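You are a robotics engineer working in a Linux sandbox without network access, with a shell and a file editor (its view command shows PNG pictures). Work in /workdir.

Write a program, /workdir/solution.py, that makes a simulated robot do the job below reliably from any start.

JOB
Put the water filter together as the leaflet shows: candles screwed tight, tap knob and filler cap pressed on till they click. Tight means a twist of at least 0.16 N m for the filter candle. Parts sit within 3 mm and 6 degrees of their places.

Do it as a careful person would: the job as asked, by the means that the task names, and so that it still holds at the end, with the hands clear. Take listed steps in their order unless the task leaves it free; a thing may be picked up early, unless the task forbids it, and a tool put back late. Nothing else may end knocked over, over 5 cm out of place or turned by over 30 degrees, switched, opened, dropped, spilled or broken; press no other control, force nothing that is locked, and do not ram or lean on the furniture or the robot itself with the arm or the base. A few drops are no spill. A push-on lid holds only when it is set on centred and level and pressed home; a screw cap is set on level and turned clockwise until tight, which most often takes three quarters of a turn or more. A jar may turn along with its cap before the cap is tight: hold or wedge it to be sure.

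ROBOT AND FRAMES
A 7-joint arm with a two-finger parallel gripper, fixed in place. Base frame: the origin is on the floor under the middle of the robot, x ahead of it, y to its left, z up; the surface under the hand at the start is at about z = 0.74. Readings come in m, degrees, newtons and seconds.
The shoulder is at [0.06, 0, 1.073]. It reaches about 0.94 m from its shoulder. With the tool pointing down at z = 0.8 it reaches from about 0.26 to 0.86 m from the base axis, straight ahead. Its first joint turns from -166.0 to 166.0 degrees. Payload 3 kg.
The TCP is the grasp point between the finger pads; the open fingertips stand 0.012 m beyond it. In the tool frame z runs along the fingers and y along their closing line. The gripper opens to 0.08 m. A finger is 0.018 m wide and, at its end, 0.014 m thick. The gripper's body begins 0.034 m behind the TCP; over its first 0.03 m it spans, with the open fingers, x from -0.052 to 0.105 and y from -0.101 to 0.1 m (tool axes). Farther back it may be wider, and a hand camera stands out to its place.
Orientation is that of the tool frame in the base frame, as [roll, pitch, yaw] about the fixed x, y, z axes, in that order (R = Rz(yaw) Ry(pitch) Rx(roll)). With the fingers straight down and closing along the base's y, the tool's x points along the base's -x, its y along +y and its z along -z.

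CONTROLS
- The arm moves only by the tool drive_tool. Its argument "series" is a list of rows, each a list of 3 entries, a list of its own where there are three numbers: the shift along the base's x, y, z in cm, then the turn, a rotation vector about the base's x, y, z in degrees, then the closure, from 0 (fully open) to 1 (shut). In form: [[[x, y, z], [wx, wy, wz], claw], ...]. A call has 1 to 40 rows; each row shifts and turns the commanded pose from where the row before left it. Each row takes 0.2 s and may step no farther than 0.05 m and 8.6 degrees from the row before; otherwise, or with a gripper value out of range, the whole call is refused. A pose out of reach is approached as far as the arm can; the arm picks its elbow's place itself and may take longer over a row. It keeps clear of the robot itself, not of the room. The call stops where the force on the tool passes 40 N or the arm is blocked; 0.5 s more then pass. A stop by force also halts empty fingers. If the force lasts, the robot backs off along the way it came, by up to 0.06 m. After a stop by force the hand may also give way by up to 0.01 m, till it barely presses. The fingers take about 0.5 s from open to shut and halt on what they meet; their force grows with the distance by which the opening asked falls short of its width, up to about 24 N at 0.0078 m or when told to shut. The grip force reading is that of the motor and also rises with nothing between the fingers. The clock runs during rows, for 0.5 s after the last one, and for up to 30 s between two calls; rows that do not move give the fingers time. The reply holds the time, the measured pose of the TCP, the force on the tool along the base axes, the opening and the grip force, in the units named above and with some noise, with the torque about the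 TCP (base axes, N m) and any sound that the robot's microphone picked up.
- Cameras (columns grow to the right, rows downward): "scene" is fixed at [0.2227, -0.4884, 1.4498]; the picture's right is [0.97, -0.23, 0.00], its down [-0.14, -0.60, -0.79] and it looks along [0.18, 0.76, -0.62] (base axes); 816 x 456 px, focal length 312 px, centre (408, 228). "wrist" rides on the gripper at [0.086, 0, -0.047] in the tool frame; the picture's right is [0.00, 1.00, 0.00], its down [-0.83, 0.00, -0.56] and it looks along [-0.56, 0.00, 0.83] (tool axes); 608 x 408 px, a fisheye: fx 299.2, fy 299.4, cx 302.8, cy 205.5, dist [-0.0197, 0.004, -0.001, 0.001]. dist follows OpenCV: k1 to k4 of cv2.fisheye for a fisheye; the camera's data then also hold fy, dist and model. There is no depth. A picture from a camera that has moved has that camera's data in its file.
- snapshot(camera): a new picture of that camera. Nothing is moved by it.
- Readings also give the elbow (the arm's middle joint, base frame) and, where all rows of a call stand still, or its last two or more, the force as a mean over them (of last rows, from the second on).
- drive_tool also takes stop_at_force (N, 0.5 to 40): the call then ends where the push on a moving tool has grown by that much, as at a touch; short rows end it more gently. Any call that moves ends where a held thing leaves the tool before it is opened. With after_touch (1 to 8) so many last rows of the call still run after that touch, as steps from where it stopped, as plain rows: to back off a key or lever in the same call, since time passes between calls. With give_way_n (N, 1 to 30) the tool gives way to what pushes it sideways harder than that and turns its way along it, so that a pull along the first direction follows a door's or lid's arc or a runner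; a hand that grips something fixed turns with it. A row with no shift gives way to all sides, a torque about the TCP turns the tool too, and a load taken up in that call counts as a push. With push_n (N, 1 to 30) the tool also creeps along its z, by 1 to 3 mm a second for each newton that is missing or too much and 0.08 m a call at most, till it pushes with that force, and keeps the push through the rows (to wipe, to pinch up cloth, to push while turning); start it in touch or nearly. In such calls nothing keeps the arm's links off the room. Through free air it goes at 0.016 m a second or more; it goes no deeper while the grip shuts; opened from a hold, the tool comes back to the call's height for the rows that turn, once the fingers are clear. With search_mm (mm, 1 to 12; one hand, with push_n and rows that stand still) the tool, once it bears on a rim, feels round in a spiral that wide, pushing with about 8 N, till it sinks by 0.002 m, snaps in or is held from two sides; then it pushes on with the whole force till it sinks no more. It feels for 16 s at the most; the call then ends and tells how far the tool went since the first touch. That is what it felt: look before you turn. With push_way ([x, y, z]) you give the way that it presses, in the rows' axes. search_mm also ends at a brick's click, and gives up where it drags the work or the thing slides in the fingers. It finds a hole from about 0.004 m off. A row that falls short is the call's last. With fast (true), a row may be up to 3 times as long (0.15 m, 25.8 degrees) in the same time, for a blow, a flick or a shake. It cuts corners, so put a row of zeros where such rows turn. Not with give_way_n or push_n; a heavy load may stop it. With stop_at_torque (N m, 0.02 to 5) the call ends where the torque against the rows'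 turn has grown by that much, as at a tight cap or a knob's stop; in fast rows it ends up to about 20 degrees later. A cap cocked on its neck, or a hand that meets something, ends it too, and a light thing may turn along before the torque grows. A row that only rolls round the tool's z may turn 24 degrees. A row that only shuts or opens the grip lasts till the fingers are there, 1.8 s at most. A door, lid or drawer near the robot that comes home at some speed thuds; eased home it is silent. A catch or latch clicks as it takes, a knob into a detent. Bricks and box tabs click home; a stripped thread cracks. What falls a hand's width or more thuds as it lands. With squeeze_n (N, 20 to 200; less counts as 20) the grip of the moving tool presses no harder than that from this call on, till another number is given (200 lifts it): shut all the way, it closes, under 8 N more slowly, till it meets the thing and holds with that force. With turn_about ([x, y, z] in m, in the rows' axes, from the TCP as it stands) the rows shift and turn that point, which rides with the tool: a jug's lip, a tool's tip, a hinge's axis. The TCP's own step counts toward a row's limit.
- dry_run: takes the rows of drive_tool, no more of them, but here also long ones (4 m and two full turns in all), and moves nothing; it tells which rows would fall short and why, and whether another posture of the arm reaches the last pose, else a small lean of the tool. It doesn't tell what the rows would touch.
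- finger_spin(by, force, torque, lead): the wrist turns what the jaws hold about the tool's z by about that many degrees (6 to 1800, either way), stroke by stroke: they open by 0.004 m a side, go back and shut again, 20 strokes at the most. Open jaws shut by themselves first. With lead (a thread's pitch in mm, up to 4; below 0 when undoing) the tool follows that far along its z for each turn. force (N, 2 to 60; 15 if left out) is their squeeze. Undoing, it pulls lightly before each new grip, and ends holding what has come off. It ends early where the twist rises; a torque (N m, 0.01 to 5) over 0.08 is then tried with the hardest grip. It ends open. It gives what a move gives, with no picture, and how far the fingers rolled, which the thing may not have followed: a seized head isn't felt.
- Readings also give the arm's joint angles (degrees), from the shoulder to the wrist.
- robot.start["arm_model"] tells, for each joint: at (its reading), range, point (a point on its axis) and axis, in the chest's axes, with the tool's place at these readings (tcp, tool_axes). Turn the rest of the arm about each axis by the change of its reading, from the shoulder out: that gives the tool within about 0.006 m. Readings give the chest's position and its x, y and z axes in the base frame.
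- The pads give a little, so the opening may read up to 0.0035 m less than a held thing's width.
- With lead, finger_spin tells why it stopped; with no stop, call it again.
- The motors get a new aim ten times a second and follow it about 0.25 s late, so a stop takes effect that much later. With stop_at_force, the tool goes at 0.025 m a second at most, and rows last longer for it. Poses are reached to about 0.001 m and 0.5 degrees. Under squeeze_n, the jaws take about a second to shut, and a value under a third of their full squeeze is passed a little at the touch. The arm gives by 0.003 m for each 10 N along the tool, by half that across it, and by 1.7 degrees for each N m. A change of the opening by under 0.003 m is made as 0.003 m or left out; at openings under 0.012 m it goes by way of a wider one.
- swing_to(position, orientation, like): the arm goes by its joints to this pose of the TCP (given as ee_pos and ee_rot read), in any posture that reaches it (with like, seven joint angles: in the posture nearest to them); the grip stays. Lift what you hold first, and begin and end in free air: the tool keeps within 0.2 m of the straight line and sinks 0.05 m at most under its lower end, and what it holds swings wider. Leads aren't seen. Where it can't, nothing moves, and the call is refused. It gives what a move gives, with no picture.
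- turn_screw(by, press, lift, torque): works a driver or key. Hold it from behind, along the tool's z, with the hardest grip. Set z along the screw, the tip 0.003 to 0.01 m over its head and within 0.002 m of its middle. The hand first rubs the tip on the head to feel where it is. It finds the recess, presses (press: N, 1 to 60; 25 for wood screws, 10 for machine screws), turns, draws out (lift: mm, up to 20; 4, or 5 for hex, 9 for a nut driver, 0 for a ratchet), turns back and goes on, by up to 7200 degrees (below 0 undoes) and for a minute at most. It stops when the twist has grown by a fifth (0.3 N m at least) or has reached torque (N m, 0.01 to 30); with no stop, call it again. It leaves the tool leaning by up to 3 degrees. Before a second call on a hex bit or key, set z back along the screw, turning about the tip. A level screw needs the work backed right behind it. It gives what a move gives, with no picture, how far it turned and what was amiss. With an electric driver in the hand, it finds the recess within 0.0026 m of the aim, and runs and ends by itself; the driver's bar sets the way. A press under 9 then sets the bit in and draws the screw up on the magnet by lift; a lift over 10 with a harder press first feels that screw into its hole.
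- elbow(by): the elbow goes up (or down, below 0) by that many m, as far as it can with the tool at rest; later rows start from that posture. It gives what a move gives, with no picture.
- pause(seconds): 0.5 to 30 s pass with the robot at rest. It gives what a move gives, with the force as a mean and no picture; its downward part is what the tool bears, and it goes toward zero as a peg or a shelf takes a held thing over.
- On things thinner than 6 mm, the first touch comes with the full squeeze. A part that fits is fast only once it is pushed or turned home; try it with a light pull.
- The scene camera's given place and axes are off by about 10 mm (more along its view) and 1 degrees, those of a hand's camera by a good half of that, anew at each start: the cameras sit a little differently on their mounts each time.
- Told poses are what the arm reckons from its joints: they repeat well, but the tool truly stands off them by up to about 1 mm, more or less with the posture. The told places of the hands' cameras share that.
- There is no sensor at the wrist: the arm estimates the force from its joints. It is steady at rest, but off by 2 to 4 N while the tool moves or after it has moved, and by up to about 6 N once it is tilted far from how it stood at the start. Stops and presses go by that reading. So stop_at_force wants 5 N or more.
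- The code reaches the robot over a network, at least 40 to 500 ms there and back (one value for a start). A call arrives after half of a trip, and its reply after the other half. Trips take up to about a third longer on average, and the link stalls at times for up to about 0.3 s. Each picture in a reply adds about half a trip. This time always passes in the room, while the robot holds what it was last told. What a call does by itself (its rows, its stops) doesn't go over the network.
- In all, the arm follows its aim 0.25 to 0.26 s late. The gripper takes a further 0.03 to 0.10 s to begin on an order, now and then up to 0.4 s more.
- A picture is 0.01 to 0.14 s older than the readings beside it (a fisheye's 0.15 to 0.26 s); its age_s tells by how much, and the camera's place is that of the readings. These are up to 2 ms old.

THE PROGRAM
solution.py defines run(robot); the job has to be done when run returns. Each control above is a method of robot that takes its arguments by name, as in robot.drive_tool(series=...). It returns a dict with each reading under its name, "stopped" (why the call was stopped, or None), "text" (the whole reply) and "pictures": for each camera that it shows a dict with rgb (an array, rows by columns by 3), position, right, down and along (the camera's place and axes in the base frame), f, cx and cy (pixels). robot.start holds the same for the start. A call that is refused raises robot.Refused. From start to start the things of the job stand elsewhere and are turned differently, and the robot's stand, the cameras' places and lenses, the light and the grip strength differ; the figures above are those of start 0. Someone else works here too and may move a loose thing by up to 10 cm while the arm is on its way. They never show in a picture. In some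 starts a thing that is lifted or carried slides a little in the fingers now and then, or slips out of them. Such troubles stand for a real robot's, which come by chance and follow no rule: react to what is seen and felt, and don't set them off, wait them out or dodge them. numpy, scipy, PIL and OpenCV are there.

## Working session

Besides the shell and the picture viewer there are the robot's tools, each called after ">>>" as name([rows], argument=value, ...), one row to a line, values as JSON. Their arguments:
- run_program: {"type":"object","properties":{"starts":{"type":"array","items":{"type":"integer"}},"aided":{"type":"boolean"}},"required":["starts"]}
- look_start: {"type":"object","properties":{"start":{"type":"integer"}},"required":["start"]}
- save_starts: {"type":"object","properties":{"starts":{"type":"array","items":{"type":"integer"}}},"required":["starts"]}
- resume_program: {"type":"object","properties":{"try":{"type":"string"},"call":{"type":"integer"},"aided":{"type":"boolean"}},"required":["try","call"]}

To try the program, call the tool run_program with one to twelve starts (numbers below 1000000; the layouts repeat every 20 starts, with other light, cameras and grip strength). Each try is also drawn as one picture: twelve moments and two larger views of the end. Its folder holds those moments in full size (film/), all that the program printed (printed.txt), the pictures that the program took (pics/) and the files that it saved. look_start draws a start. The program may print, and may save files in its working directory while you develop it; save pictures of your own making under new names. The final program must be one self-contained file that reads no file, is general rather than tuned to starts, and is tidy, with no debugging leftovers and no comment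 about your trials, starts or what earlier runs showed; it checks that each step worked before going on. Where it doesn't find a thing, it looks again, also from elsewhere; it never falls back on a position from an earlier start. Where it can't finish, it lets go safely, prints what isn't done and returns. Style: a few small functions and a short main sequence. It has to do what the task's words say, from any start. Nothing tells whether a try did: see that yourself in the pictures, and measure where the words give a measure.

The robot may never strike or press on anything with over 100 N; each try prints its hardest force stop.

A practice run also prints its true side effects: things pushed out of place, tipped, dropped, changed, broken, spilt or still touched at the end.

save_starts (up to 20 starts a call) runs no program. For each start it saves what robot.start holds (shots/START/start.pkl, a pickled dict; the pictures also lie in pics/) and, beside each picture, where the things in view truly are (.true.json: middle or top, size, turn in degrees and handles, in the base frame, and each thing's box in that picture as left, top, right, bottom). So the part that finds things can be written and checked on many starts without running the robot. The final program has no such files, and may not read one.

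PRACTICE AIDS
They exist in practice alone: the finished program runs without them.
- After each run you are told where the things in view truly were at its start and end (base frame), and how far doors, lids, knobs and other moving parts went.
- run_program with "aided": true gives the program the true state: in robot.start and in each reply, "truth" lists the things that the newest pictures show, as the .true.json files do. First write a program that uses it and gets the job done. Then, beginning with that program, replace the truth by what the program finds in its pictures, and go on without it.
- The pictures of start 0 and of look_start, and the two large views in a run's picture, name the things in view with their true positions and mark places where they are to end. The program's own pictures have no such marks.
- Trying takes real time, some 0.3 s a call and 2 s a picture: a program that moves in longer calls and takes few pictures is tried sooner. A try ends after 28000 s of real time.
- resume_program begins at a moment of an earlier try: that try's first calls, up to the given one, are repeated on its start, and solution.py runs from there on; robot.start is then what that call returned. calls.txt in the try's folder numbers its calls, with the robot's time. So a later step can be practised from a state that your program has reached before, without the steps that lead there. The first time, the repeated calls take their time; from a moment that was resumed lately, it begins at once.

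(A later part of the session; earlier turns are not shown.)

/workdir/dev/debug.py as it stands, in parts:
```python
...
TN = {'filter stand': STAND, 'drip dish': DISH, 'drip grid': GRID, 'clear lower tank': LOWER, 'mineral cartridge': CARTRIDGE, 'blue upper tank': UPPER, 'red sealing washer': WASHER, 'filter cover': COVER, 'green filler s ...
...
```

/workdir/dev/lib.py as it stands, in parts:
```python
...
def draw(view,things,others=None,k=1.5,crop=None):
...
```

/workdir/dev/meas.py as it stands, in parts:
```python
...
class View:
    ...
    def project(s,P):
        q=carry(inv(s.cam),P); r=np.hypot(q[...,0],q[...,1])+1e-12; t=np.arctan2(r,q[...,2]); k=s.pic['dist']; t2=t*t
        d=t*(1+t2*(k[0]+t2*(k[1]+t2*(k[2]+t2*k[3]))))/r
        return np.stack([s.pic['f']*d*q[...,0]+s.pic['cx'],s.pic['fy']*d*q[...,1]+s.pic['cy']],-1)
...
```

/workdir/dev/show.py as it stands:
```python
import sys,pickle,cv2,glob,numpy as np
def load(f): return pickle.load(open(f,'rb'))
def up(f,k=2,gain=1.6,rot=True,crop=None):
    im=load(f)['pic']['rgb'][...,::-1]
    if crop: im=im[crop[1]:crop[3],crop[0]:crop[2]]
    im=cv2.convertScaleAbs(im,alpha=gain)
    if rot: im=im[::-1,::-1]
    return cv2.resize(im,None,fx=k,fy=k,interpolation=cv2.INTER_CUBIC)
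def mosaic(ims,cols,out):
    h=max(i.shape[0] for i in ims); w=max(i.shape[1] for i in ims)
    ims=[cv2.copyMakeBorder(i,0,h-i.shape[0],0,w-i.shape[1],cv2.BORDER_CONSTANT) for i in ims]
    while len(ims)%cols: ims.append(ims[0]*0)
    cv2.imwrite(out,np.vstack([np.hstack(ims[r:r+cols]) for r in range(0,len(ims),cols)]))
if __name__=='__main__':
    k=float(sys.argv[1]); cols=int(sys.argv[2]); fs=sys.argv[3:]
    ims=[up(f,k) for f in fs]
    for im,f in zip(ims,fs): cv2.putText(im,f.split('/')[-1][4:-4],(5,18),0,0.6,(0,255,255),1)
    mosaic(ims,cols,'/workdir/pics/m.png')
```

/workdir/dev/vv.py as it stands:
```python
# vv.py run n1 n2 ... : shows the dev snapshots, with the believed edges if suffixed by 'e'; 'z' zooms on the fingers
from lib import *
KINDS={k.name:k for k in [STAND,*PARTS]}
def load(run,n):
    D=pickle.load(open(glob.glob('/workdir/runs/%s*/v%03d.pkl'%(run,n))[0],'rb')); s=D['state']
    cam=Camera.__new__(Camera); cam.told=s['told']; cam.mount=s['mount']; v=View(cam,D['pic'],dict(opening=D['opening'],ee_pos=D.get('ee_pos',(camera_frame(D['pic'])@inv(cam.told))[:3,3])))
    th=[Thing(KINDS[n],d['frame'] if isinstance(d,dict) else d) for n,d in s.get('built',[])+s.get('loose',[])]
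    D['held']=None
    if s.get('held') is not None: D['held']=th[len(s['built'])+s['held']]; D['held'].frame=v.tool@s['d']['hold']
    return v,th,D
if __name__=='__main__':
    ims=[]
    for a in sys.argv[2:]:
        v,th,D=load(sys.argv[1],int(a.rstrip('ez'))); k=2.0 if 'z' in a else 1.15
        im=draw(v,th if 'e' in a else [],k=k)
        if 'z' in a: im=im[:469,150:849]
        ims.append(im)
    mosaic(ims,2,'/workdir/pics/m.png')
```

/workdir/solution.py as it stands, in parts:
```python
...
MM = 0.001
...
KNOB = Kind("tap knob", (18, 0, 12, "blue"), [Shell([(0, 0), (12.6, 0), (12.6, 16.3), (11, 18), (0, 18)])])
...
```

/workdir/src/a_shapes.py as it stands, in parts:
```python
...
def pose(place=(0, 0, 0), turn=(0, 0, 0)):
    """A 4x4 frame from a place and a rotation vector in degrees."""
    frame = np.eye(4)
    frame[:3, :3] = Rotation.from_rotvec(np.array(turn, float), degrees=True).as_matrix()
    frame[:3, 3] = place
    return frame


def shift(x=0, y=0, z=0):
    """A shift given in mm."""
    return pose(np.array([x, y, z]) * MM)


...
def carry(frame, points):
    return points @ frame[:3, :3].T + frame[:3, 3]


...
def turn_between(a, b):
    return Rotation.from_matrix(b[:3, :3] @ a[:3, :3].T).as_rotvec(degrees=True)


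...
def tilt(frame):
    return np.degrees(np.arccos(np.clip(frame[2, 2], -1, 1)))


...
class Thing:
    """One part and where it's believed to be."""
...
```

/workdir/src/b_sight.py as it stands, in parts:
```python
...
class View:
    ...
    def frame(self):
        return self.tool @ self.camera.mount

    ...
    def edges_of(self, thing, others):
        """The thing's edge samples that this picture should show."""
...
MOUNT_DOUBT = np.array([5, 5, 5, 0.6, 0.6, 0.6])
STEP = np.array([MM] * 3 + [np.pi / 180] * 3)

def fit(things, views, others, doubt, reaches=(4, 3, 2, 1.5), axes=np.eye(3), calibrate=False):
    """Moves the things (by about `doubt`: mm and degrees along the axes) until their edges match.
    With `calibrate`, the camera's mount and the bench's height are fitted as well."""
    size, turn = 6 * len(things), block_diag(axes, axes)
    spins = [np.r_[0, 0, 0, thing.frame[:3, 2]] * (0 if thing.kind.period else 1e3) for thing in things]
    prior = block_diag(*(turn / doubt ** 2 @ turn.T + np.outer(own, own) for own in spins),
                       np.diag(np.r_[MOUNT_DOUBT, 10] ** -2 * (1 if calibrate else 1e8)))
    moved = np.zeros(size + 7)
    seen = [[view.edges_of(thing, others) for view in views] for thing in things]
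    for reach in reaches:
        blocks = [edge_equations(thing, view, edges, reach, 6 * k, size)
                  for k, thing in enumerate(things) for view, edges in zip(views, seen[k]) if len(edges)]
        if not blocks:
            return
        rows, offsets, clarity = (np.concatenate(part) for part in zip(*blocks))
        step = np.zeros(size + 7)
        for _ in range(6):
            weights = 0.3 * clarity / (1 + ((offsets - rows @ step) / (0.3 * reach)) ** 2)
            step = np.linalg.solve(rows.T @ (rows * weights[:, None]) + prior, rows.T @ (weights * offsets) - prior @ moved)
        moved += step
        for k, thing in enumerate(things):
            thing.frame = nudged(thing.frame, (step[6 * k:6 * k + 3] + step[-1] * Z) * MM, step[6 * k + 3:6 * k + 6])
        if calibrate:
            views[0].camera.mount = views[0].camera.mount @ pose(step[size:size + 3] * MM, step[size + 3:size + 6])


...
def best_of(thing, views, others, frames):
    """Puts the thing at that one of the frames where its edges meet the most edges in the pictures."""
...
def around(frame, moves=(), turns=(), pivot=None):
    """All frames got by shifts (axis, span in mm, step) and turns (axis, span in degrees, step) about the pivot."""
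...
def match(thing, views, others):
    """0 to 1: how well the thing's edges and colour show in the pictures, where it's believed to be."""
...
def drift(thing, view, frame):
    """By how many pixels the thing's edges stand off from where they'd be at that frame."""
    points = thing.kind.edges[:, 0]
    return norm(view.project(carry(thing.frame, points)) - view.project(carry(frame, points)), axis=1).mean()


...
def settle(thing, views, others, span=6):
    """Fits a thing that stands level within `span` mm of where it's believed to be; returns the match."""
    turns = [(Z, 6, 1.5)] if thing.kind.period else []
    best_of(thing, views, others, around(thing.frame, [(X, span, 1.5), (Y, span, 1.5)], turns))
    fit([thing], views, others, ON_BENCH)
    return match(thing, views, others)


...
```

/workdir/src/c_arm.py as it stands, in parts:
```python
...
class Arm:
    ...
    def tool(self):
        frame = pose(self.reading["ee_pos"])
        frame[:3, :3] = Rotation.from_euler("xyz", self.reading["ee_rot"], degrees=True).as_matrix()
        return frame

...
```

View /workdir/pics/m.png

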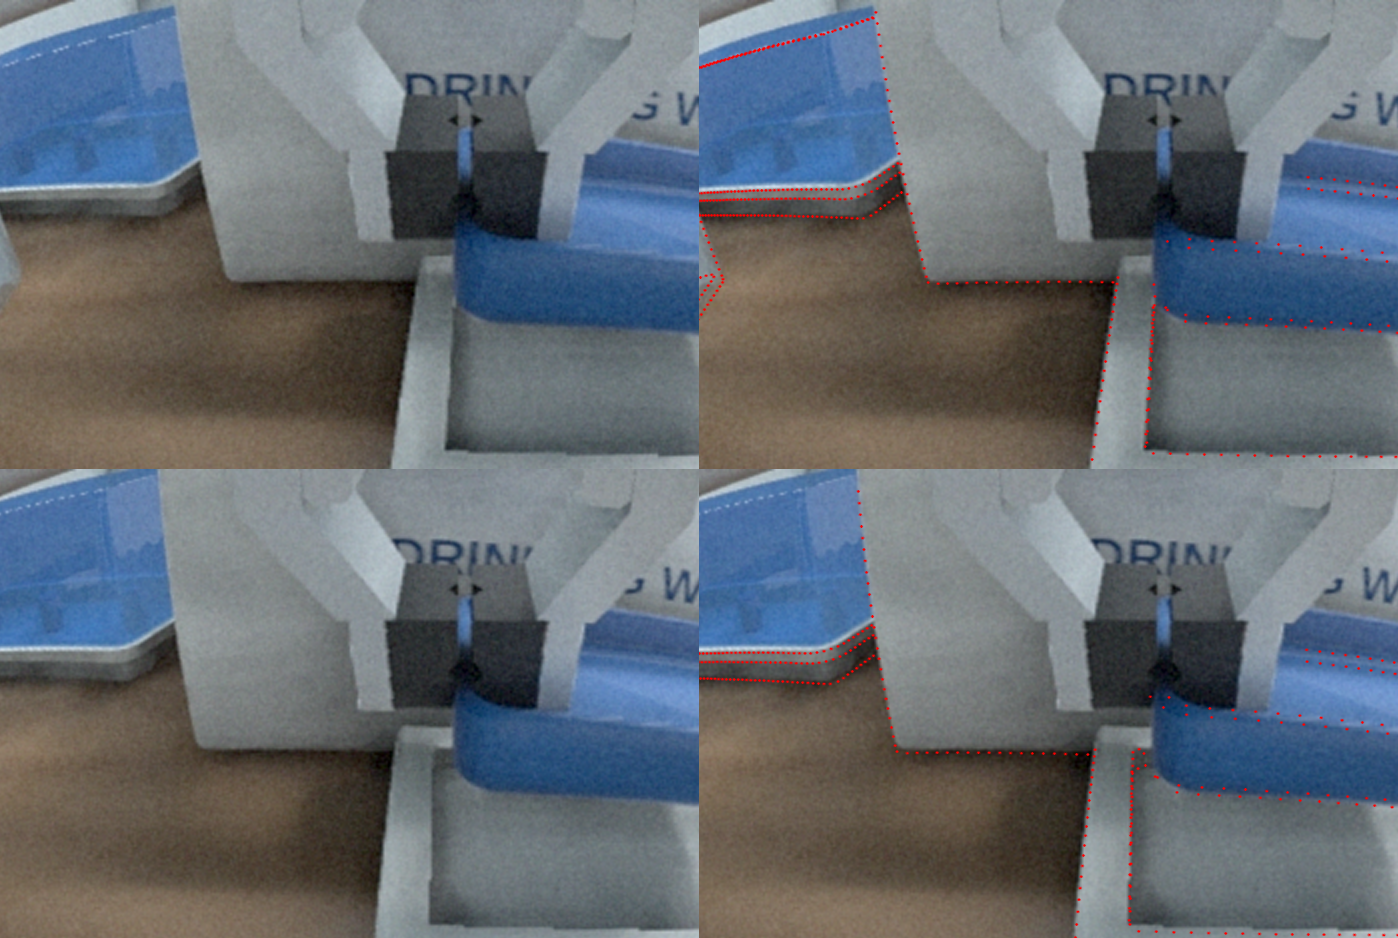

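```bash
cd /workdir/dev; cat meas.py | head -50; cat > t_zoom.py <<'EOF'
from vv import *
ims=[]
for a in sys.argv[2:]:
    run,n=a.split(':'); v,th,D=load(run,int(n)); K=[k for k in KINDS if sys.argv[1] in k][0]
    t=D['held'] or min([t for t in th if t.kind is KINDS[K]],key=lambda t:norm(t.place-v.tool[:3,3]))
    if not D['held']: settle(t,[v],th)
    im=draw(v,[t],th,k=5,crop=8); e=v.project(carry(t.frame,v.edges_of(t,th)[:,0]))
    s=min(690/im.shape[1],460/im.shape[0]); im=cv2.resize(im,None,fx=s,fy=s,interpolation=cv2.INTER_AREA)
    c=np.zeros((460,690,3),'u1'); c[:im.shape[0],:im.shape[1]]=im; ims.append(c)
mosaic(ims,2,'/workdir/pics/m.png')
EOF
python3 t_zoom.py dish 021_start24:23 021_start24:25 021_start24:28 021_start22:21
```

```text
import sys,glob,pickle; sys.path.insert(0,'/workdir/dev')
from geo import *
from show import mosaic
from scipy.optimize import least_squares
class View:
    def __init__(s,pic,mount):
        M=np.array([pic['right'],pic['down'],pic['along']]).T; u,_,v=np.linalg.svd(M)
        T=np.eye(4); T[:3,:3]=u@v; T[:3,3]=pic['position']; s.told=T; s.cam=T@pose(mount[:3]*MM,mount[3:6]); s.pic=pic
        s.im=cv2.GaussianBlur(pic['rgb'].astype('f4'),(0,0),0.6)
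    def project(s,P):
        q=carry(inv(s.cam),P); r=np.hypot(q[...,0],q[...,1])+1e-12; t=np.arctan2(r,q[...,2]); k=s.pic['dist']; t2=t*t
        d=t*(1+t2*(k[0]+t2*(k[1]+t2*(k[2]+t2*k[3]))))/r
        return np.stack([s.pic['f']*d*q[...,0]+s.pic['cx'],s.pic['fy']*d*q[...,1]+s.pic['cy']],-1)
def visible(shells,T,v):
    E=np.vstack([s.edges for s in shells]); c=carry(inv(T),v.cam[:3,3]); d=unit(c-E[:,:3])
    f1=(E[:,6:9]*d).sum(1)>0; f2=(E[:,9:12]*d).sum(1)>0
    ok=(f1!=f2)|(f1&f2&(E[:,12]>0)); idx=np.flatnonzero(ok)
    pts=E[idx,None,:3]+0.5*MM*unit(E[idx,6:9]+E[idx,9:12])[:,None]+d[idx,None]*np.arange(0.5,150,1.2)[:,None]*MM
    hid=np.zeros(len(idx),bool)
    for s in shells:
        if not s.clear: hid|=s.holds(pts).any(1)
    idx=idx[~hid]; uv=v.project(carry(T,E[idx,:3]))
    m=(uv[:,0]>8)&(uv[:,0]<600)&(uv[:,1]>8)&(uv[:,1]<400)&(np.hypot(uv[:,0]-303,uv[:,1]-205)<300)&~((uv[:,1]>295)&(abs(abs(uv[:,0]-303)-175)<80))
    return idx[m]
def search(v,uv,n,D):
    d=np.arange(-D-1.5,D+1.6,0.5); g=(uv[:,None]+n[:,None]*d[:,None]).astype('f4')
    t=np.c_[-n[:,1],n[:,0]].astype('f4')[:,None]
    I=sum(cv2.remap(v.im,g+o*t,None,cv2.INTER_LINEAR) for o in(-1,0,1))/3
    S=np.linalg.norm(I[:,2:]-I[:,:-2],axis=2); d=d[1:-1]
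    pk=(S[:,1:-1]>=S[:,:-2])&(S[:,1:-1]>S[:,2:]); W=np.sqrt(S[:,1:-1])*pk*np.exp(-0.5*(d[1:-1]/D*1.3)**2)
    k=W.argmax(1)+1; i=np.arange(len(k)); a,b,c=S[i,k-1],S[i,k],S[i,k+1]
    off=d[k]+0.25*(a-c)/np.minimum(a-2*b+c,-1e-6)
    w=np.clip((b/(I[i,k].mean(1)+15)-0.03)/0.08,0,1)*(W.max(1)>0)
    return np.where(w>0,off,0),w
def fitdims(make,par,T0,views,free=None,ranges=(5,4,3,2,2,1.5),prior=2.0,out=None,pad=25,k=3,posefree=True):
    keys=list(free if free is not None else par); base=make(par); counts=[s.counts for s in base]
    def build(x):
        sh=make({**par,**dict(zip(keys,x[4:]))},counts); return sh,T0@pose([x[0]*MM,x[1]*MM,0],[0,0,x[2]])
    x=np.r_[0,0,0,0,[par[q] for q in keys]].astype(float); x0=x.copy()
    for it,D in enumerate((8,6,4)+tuple(ranges)):
        sh,T=build(x); E=np.vstack([s.edges for s in sh]); P=carry(T,E[:,:3]); dP=[]
        for j in range(len(x)):
            y=x.copy(); y[j]+=0.02; s2,T2=build(y); P2=carry(T2,np.vstack([s.edges for s in s2])[:,:3])
            dP.append((P2-P)/0.02 if P2.shape==P.shape and not(it<3 and j>3) else P*0)
        A=[];B=[];W=[]
        for v in views:
            idx=visible(sh,T,v)
            if len(idx)<5: continue
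            uv=v.project(P[idx]); t=unit(v.project(P[idx]+1e-4*E[idx,3:6]@T[:3,:3].T)-uv); n=np.c_[-t[:,1],t[:,0]]
            off,w=search(v,uv,n,D)
```

View /workdir/pics/m.png

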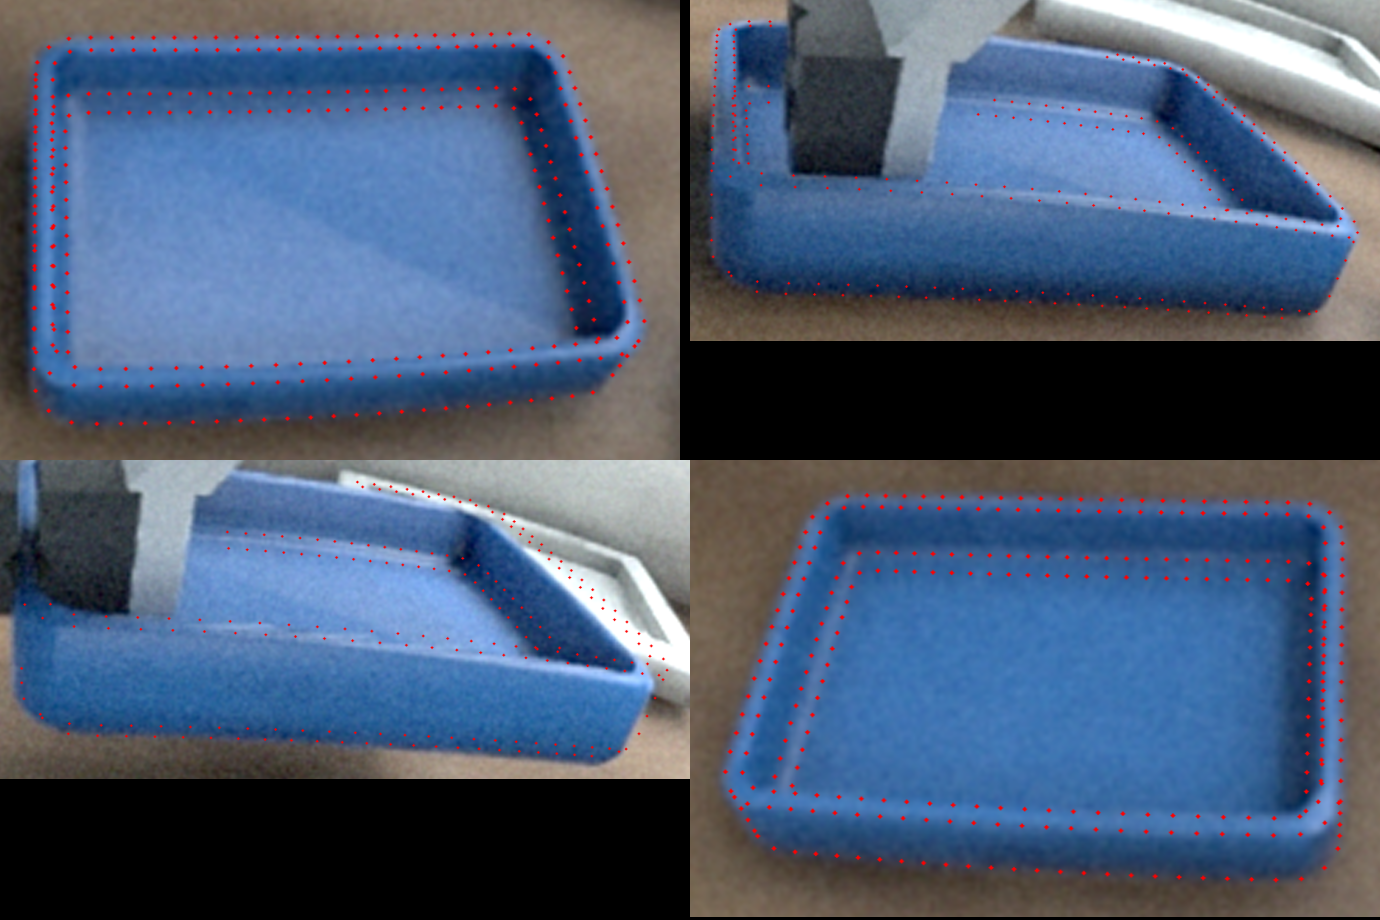

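```bash
cd /workdir; python3 - <<'EOF'
p='src/b_sight.py'; s=open(p).read()
a=s.index('def fit(things'); b=s.index('    moved = np.zeros(size + 7)')
s=s[:a]+'''def stiffness(thing, doubt, about):
    """How strongly a fit holds the thing where it is, if it may move by `doubt` (mm and degrees) in the frame `about`."""
    motion = block_diag(about[:3, :3].T, about[:3, :3].T)
    motion[:3, 3:] = about[:3, :3].T @ np.cross(np.eye(3), about[:3, 3] - thing.place).T * STEP[3] / MM
    own_axis = np.r_[0, 0, 0, thing.frame[:3, 2]] * (0 if thing.kind.period else 1e3)
    return motion.T / doubt ** 2 @ motion + np.outer(own_axis, own_axis)


def fit(things, views, others, doubt, reaches=(4, 3, 2, 1.5), about=None, calibrate=False):
    """Moves the things until their edges match. With `calibrate`, the camera's mount and the bench's height are fitted too."""
    size = 6 * len(things)
    prior = block_diag(*(stiffness(thing, doubt, pose(thing.place) if about is None else about) for thing in things),
                       np.diag(np.r_[MOUNT_DOUBT, 10] ** -2 * (1 if calibrate else 1e8)))
'''+s[b:]
open(p,'w').write(s)
EOF
cat > dev/t_hold.py <<'EOF'
from vv import *
np.set_printoptions(suppress=True,linewidth=200,precision=1)
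kinds=sys.argv[1].split(',')
for run in sys.argv[2:]:
    first=None;last=None;n=0
    for f in sorted(glob.glob('/workdir/runs/%s*/v*.pkl'%run)):
        s=pickle.load(open(f,'rb'))['state']
        if s.get('held') is None: first=None; continue
        if not any(k in s['loose'][s['held']][0] for k in kinds): continue
        v,th,D=load(run,int(f[-7:-4])); t=D['held']
        if first is None: first=s['d']['hold']; n=0; print(run,t.kind.name,'pred',first[:3,3]/MM)
        n+=1
        if n>6: continue
        out=[]; x,y,z=v.tool[:3,:3].T; pinch=v.tool@shift(z=8)
        for doubt,search in (([1,.05,1,1,2,.1],0),([1,.05,1,1,2,.1],1)):
            t.frame=kept=v.tool@first; m0=match(t,[v],th)
            if search: best_of(t,[v],th,around(kept,[(x,2,1),(z,2,1)],[(x,4,1),(y,4,1)],pinch[:3,3]))
            fit([t],[v],th,np.array(doubt),about=pinch); h=inv(v.tool)@t.frame
            out.append('%s %s %.1fpx m%.2f'%((h-first)[:3,3]/MM,turn_between(first,h),drift(t,v,kept),match(t,[v],th)))
        tr=[q['tilt'] for q in D['truth'] if TN.get(q['name']) is t.kind]
        print('  ',f[-7:-4],'m%.2f'%m0,' | '.join(out),'tilt %.1f'%tilt(t.frame),tr[:1])
EOF
cd dev; python3 t_hold.py dish 021_start22 021_start21 021_start23 021_start24 | head -50;  python3 t_hold.py grid,tank,knob,cart,wash,cand,cover,sieve,cap 021_start23
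```

```text
021_start22 drip dish pred [-7.2 38.6 22.4]
   027 m0.58 [ 0.5 -0.1 -0.3] [ 0.4  0.8 -0. ] 0.8px m0.70 | [-0.2 -0.   0.1] [ 0.1  0.7 -0. ] 0.8px m0.69 tilt 0.6 [0]
   029 m0.44 [ 0.1 -0.2  0.1] [ 0.9  0.6 -0. ] 1.1px m0.61 | [-0.4 -0.2  0.3] [ 0.9  0.5 -0. ] 1.3px m0.61 tilt 0.8 [0]
   031 m0.55 [ 0.5 -0.2 -0.1] [ 0.7  0.7 -0. ] 0.9px m0.66 | [ 0.2 -0.2  0.1] [ 0.8  0.7 -0. ] 1.0px m0.67 tilt 0.8 [1]
   033 m0.59 [ 0.3 -0.2 -0. ] [ 0.6  0.5 -0. ] 0.8px m0.62 | [ 0.1 -0.2  0.2] [ 0.7  0.6 -0. ] 0.9px m0.65 tilt 0.9 [1]
   036 m0.46 [ 0.3 -0.2  0.1] [ 0.8  0.3 -0. ] 1.0px m0.62 | [ 0.7 -0.1  0. ] [ 0.5  0.2 -0. ] 1.0px m0.56 tilt 1.0 [1]
   043 m0.59 [ 0.3 -0.2  0. ] [ 0.8 -0.1 -0. ] 0.9px m0.69 | [ 0.4 -0.3 -0.2] [ 1.  -0.2 -0. ] 1.1px m0.71 tilt 0.9 [1]
021_start21 drip dish pred [-6.9 38.6 22.2]
   030 m0.59 [ 0.4 -0.1 -0.2] [ 0.3  1.1 -0. ] 1.0px m0.75 | [ 0.4 -0.1 -0.2] [ 0.3  1.1 -0. ] 1.0px m0.75 tilt 1.0 [0]
   032 m0.50 [ 0.4 -0.2  0.1] [ 0.6  1.1 -0. ] 1.1px m0.74 | [ 0.5 -0.1 -0. ] [ 0.6  1.1 -0. ] 1.1px m0.74 tilt 1.3 [1]
   034 m0.61 [ 0.4 -0.1 -0. ] [ 0.6  0.5 -0. ] 0.8px m0.65 | [ 0.9 -0.2 -0.3] [0.9 0.6 0. ] 1.3px m0.67 tilt 1.1 [1]
021_start23 drip dish pred [-7.4 38.6 22.4]
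   029 m0.52 [ 0.  -0.1  0.2] [0.3 0.8 0. ] 0.8px m0.59 | [ 0.3 -0.2 -0.1] [0.7 0.8 0. ] 1.0px m0.63 tilt 1.1 [0]
   031 m0.46 [ 0.4 -0.1  0.6] [0.2 0.6 0. ] 1.7px m0.62 | [ 0.6 -0.1  0.5] [0.3 0.6 0. ] 1.8px m0.62 tilt 0.6 [0]
   033 m0.51 [ 0.3 -0.1  0.2] [ 0.6  0.6 -0. ] 1.0px m0.63 | [ 0.2 -0.2  0.4] [ 0.8  0.8 -0. ] 1.3px m0.64 tilt 1.1 [1]
021_start24 drip dish pred [ -7.7 -38.6  23.1]
   028 m0.49 [-0.6  0.4  0.3] [-1.4 -1.6  0. ] 2.3px m0.66 | [-1.7  0.5  2.2] [-1.8 -0.3  0. ] 3.7px m0.58 tilt 2.2 [2]
   030 m0.29 [-0.9  0.4  1.2] [-1.3 -0.1 -0. ] 2.4px m0.39 | [-0.8  0.8  1.8] [-2.8 -0.1  0. ] 4.3px m0.63 tilt 3.0 [3]
   035 m0.40 [0.1 0.1 0.5] [-0.4 -0.4  0. ] 1.4px m0.46 | [-1.2  1.   2.2] [-3.4 -2.2 -0. ] 5.5px m0.62 tilt 2.8 [3]
   038 m0.32 [0.3 0.2 0.8] [-0.8 -0.1  0. ] 2.2px m0.44 | [-0.4  0.8  2.8] [-2.8  0.8 -0. ] 5.7px m0.71 tilt 1.9 [1]
   041 m0.24 [-0.3  0.  -0.2] [-0.  -0.7  0. ] 0.8px m0.27 | [-0.6  0.6  3. ] [-2.3  0.3  0. ] 5.7px m0.62 tilt 1.8 [1]
   043 m0.33 [0.4 0.1 0.4] [-0.4 -0.1  0. ] 1.5px m0.39 | [-0.5  0.8  2.9] [-2.8  0.6  0. ] 5.6px m0.72 tilt 1.8 [1]
021_start23 drip grid pred [-9.3  0.  28.1]
   048 m0.64 [ 0.1  0.2 -0.2] [-0.5  0.3 -0. ] 0.7px m0.82 | [-0.   0.3 -0.2] [-0.7  0.2 -0. ] 0.9px m0.80 tilt 0.7 [0]
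   050 m0.62 [ 0.3  0.2 -0.3] [-0.5  0.4 -0. ] 0.7px m0.75 | [ 0.2  0.3 -0.2] [-0.7  0.4 -0. ] 0.9px m0.72 tilt 0.8 [0]
   054 m0.64 [ 0.3  0.2 -0.3] [-0.5  0.4 -0. ] 0.8px m0.77 | [ 0.2  0.2 -0.2] [-0.7  0.4 -0. ] 0.9px m0.76 tilt 0.8 [0]
021_start23 lower tank pred [ -0.3 -46.6  84.1]
   067 m0.54 [-0.   0.6 -0.1] [-0.4 -0.2 -0. ] 1.3px m0.61 | [-0.   0.6 -0.1] [-0.4 -0.3 -0. ] 1.4px m0.62 tilt 0.7 [0]
   069 m0.50 [-0.   0.6 -0.1] [-0.4 -0.2 -0. ] 1.3px m0.56 | [-0.1  0.6 -0.1] [-0.5 -0.3 -0. ] 1.4px m0.56 tilt 0.5 [0]
   072 m0.54 [-0.   0.5 -0.2] [-0.4 -0.1 -0. ] 1.0px m0.63 | [-0.   0.5 -0.2] [-0.4 -0.1 -0. ] 1.0px m0.63 tilt 0.2 [0]
021_start23 tap knob pred [-0.3 -0.  20.7]
   085 m0.38 [-0.2 -0.  -0.3] [ 0.1 -0.4 -0. ] 0.9px m0.53 | [ 0.5  0.2 -0.9] [-1.  -1.6 -0. ] 1.2px m0.49 tilt 1.7 [0]
   087 m0.40 [-0.2 -0.  -0.3] [ 0.  -0.2 -0. ] 1.0px m0.47 | [ 0.7  0.6 -1. ] [-2.9 -1.9 -0. ] 1.8px m0.49 tilt 2.5 [1]
   091 m0.40 [-0.3 -0.  -0.3] [ 0.1 -0.2  0. ] 1.0px m0.47 | [ 3.   0.9 -2.1] [-4.  4.  0.] 2.9px m0.49 tilt 5.1 [1]
021_start23 mineral cartridge pred [-0.2  0.  73. ]
   108 m0.54 [ 0.6 -0.4 -0.3] [ 0.4  0.5 -0. ] 0.7px m0.65 | [ 0.9 -0.4 -1. ] [0.4 0.  0. ] 0.9px m0.71 tilt 0.2 [0]
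   110 m0.51 [ 0.6 -0.3 -0.3] [0.3 0.4 0. ] 0.6px m0.59 | [ 0.9 -0.3 -1.1] [ 0.3 -0.1  0. ] 0.9px m0.65 tilt 0.3 [1]
   112 m0.48 [ 0.7 -0.3 -0.4] [0.2 0.5 0. ] 0.6px m0.59 | [ 1.1 -0.1 -1.1] [0.1 0.1 0. ] 0.8px m0.61 tilt 0.2 [1]
021_start23 filter candle pred [ 1.  -0.  73.2]
   124 m0.61 [ 0.7  0.2 -0.3] [-0.2  0.6 -0. ] 0.6px m0.63 | [ 1.3  0.2 -1.7] [-0.2 -0.1  0. ] 1.3px m0.68 tilt 0.3 [0]
   126 m0.58 [ 0.7  0.2 -0.2] [-0.2  0.6 -0. ] 0.6px m0.60 | [0.3 0.2 0.9] [-0.2  1.2  0. ] 1.0px m0.62 tilt 1.0 [1]
021_start23 filter candle pred [ 0.6 -0.  73.1]
   136 m0.47 [ 0.2  0.8 -0.2] [-0.7  0.1 -0. ] 1.0px m0.62 | [-0.2  0.8  0.9] [-0.7  0.7 -0. ] 1.2px m0.65 tilt 1.0 [0]
   138 m0.46 [ 0.3  0.8 -0.3] [-0.7  0.3  0. ] 1.2px m0.63 | [-0.1  0.9  0.8] [-0.8  0.9 -0. ] 1.2px m0.61 tilt 1.0 [0]
021_start23 upper tank pred [ -0.3 -46.6  63.8]
   148 m0.36 [0.1 0.8 0.7] [-0.8 -0.3  0.1] 2.3px m0.70 | [0.1 0.9 0.7] [-0.9 -0.3  0.1] 2.3px m0.70 tilt 23.0 [24]
   150 m0.35 [0.1 0.7 0.6] [-0.7 -0.2  0.1] 2.0px m0.68 | [0.1 0.7 0.6] [-0.7 -0.3  0.1] 2.1px m0.67 tilt 0.7 [1]
   152 m0.36 [0.1 0.7 0.6] [-0.7 -0.3  0.1] 2.1px m0.68 | [0.2 0.8 0.6] [-0.8 -0.3  0.1] 2.2px m0.67 tilt 1.1 [0]
021_start23 sealing washer pred [-0.4 -0.  17.2]
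   164 m0.35 [-0.4  0.  -0.6] [-0.1  0.  -0. ] 2.2px m0.61 | [-1.8  0.2  0.2] [-1.  -0.3  0. ] 2.6px m0.62 tilt 0.9 [0]
   168 m0.30 [-0.4  0.  -0.6] [-0.1 -0.  -0. ] 2.2px m0.60 | [-1.9  0.3  0.2] [-2.  -0.9 -0. ] 2.7px m0.64 tilt 2.3 [0]
   171 m0.29 [-0.4  0.  -0.6] [-0.1  0.3  0. ] 2.2px m0.53 | [-1.9  0.5  0.1] [-3.  -0.9 -0. ] 3.0px m0.54 tilt 4.1 [0]
021_start23 sealing washer pred [ 0.2  0.  17.4]
   183 m0.32 [-0.4  0.  -0.6] [-0.   0.2  0. ] 2.0px m0.67 | [-0.  -0.  -0.9] [ 0.   0.5 -0. ] 2.3px m0.68 tilt 0.6 [1]
   185 m0.34 [-0.4  0.  -0.5] [-0.   0.3  0. ] 2.0px m0.58 | [ 0.1  0.3 -1. ] [-2.   0.9  0. ] 2.5px m0.59 tilt 2.4 [1]
   188 m0.36 [-0.4  0.  -0.6] [-0.   0.5 -0. ] 2.1px m0.60 | [-1.8  0.3  0.2] [-1.9  0.  -0. ] 2.8px m0.56 tilt 2.8 [0]
021_start23 sealing washer pred [ 1.4 -0.  16.9]
   200 m0.26 [-0.5 -0.  -0.5] [ 0.   0.5 -0. ] 2.1px m0.70 | [-0.9 -0.  -0.2] [ 0.   0.6 -0. ] 2.1px m0.71 tilt 0.9 [0]
   202 m0.34 [-0.4  0.  -0.5] [-0.   0.6  0. ] 2.0px m0.67 | [ 0.3 -0.1 -1.1] [1.  1.6 0. ] 2.3px m0.74 tilt 1.5 [0]
021_start23 sealing washer pred [-0.6  0.  16.7]
   212 m0.37 [-0.4  0.  -0.6] [-0.1 -0.2  0. ] 2.1px m0.53 | [ 1.3 -0.  -1.9] [ 0.1  1.6 -0. ] 2.7px m0.68 tilt 1.6 [0]
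   214 m0.27 [-0.3  0.  -0.7] [-0.1 -0.3 -0. ] 2.1px m0.66 | [ 0.1  0.1 -1. ] [-0.9 -0.   0. ] 2.1px m0.69 tilt 1.3 [0]
   216 m0.28 [-0.3  0.  -0.6] [-0.1 -0.1 -0. ] 2.0px m0.59 | [ 0.1  0.  -1. ] [-0.1  0.1 -0. ] 2.2px m0.60 tilt 0.8 [0]
021_start23 filter candle pred [-1.  -0.  73.8]
   228 m0.46 [ 0.2  0.8 -0.3] [-0.7  0.2 -0. ] 1.2px m0.62 | [-0.3  0.9  0.8] [-0.8  0.6 -0. ] 1.2px m0.62 tilt 0.9 [0]
   230 m0.48 [ 0.2  0.8 -0.2] [-0.7  0.2 -0. ] 1.1px m0.62 | [-0.3  0.8  1.2] [-0.7  1.3 -0. ] 1.3px m0.62 tilt 1.3 [0]
   235 m0.47 [ 0.1  0.8 -0.1] [-0.7  0.2 -0. ] 1.0px m0.60 | [-0.4  0.8  1. ] [-0.7  0.6 -0. ] 1.1px m0.61 tilt 0.8 [0]
021_start23 filter candle pred [-0.2 -0.  73.3]
   252 m0.59 [ 0.4 -0.4 -0.3] [0.4 0.4 0. ] 0.7px m0.62 | [ 0.  -0.4  0.9] [ 0.4  1.  -0. ] 1.1px m0.60 tilt 0.9 [1]
   254 m0.55 [ 0.3 -0.5 -0.1] [0.5 0.4 0. ] 0.7px m0.60 | [ 0.9 -0.8 -1.6] [ 0.7 -0.2 -0. ] 1.6px m0.63 tilt 0.8 [1]
   256 m0.64 [ 0.4 -0.4 -0.2] [ 0.3  0.4 -0. ] 0.6px m0.68 | [ 1.  -0.4 -1.6] [ 0.4 -0.1 -0. ] 1.4px m0.66 tilt 0.3 [1]
021_start23 filter candle pred [ 0.4  0.  73.1]
   271 m0.59 [ 0.3  0.2 -0.3] [-0.1  0.3 -0. ] 0.5px m0.65 | [ 0.5  0.2 -0.8] [-0.1  0.3  0. ] 0.9px m0.65 tilt 0.2 [0]
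   273 m0.59 [ 0.3  0.1 -0.1] [-0.1  0.5 -0. ] 0.5px m0.60 | [0.1 0.1 0.4] [-0.   0.9  0. ] 0.6px m0.63 tilt 0.9 [0]
   279 m0.53 [ 0.5  0.2 -0.5] [-0.2  0.5  0. ] 0.7px m0.63 | [ 1.   0.2 -1.9] [-0.2 -0.2  0. ] 1.7px m0.64 tilt 0.2 [0]
021_start23 cover pred [ 9.9  0.  45.7]
   294 m0.43 [ 0.3 -0.   0.3] [ 0.  -0.1 -0. ] 1.0px m0.67 | [0.4 0.1 0.2] [-0.2 -0.5 -0. ] 1.7px m0.68 tilt 0.5 [0]
   296 m0.45 [0.1 0.  0.4] [ 0.  -0.2 -0. ] 1.0px m0.65 | [0.  0.  0.4] [ 0.  -0.2 -0. ] 1.0px m0.65 tilt 0.2 [0]
   302 m0.43 [ 0.9 -0.1 -0.1] [0.1 0.1 0. ] 1.8px m0.64 | [ 0.4 -0.   0.2] [ 0.1 -0.   0. ] 1.1px m0.64 tilt 0.3 [0]
021_start23 filler sieve pred [-0.4  0.  35.3]
   314 m0.63 [ 0.4  0.2 -0.5] [-0.3  0.1 -0. ] 0.6px m0.70 | [ 0.4  0.2 -0.5] [-0.3  0.1 -0. ] 0.6px m0.70 tilt 0.8 [0]
   316 m0.60 [ 0.1  0.3 -0.2] [-0.5 -0.2 -0. ] 0.6px m0.64 | [ 0.1  0.3 -0.2] [-0.7 -0.3  0. ] 0.8px m0.64 tilt 1.0 [0]
   320 m0.58 [ 0.2  0.3 -0.3] [-0.6 -0.3 -0. ] 0.7px m0.66 | [ 0.2  0.3 -0.3] [-0.6 -0.3 -0. ] 0.7px m0.66 tilt 0.9 [0]
021_start23 filler cap pred [-0.2  0.  28.5]
   332 m0.57 [ 0.2 -0.  -0.4] [ 0.1  0.6 -0. ] 0.7px m0.64 | [ 1.4 -0.7 -0.8] [ 2.1  1.8 -0. ] 1.8px m0.68 tilt 2.6 [1]
   336 m0.60 [ 0.2  0.  -0.4] [-0.   0.2 -0. ] 0.5px m0.65 | [ 0.9 -0.7 -0.4] [ 2.   1.7 -0. ] 1.7px m0.65 tilt 2.2 [1]
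   340 m0.57 [ 0.3  0.  -0.3] [-0.1  0.3 -0. ] 0.5px m0.61 | [ 0.9 -0.4 -0.4] [ 1.1  1.7 -0. ] 1.1px m0.64 tilt 2.1 [1]
```

```bash
cd /workdir/dev; cat > t_x.py <<'EOF'
from vv import *
L=[load('021_start24',n) for n in (136,138,140,142,146,150)]
V=[l[0] for l in L]; th=L[-1][1]; S=L[-1][2]['state']['d']['site']
k=Thing(KNOB,S@shift(-374.8,85,0))
for v in V: print(len(v.edges_of(k,th)),len(v.edges_of(k,[])),match(k,[v],th), norm(v.frame[:3,3]-k.place))
mosaic([draw(v,[k],th,k=1.1) for v in V[:4]],2,'/workdir/pics/m.png')
EOF
python3 t_x.py
```

```text
23 74 0.5364114248195575 0.4368653858102822
0 0 0.0 0.4141209608705659
0 68 0.0 0.6294615854205512
0 67 0.0 0.7376127102070014
0 0 0.0 0.7748676361390852
0 0 0.0 0.6666880943347628
```

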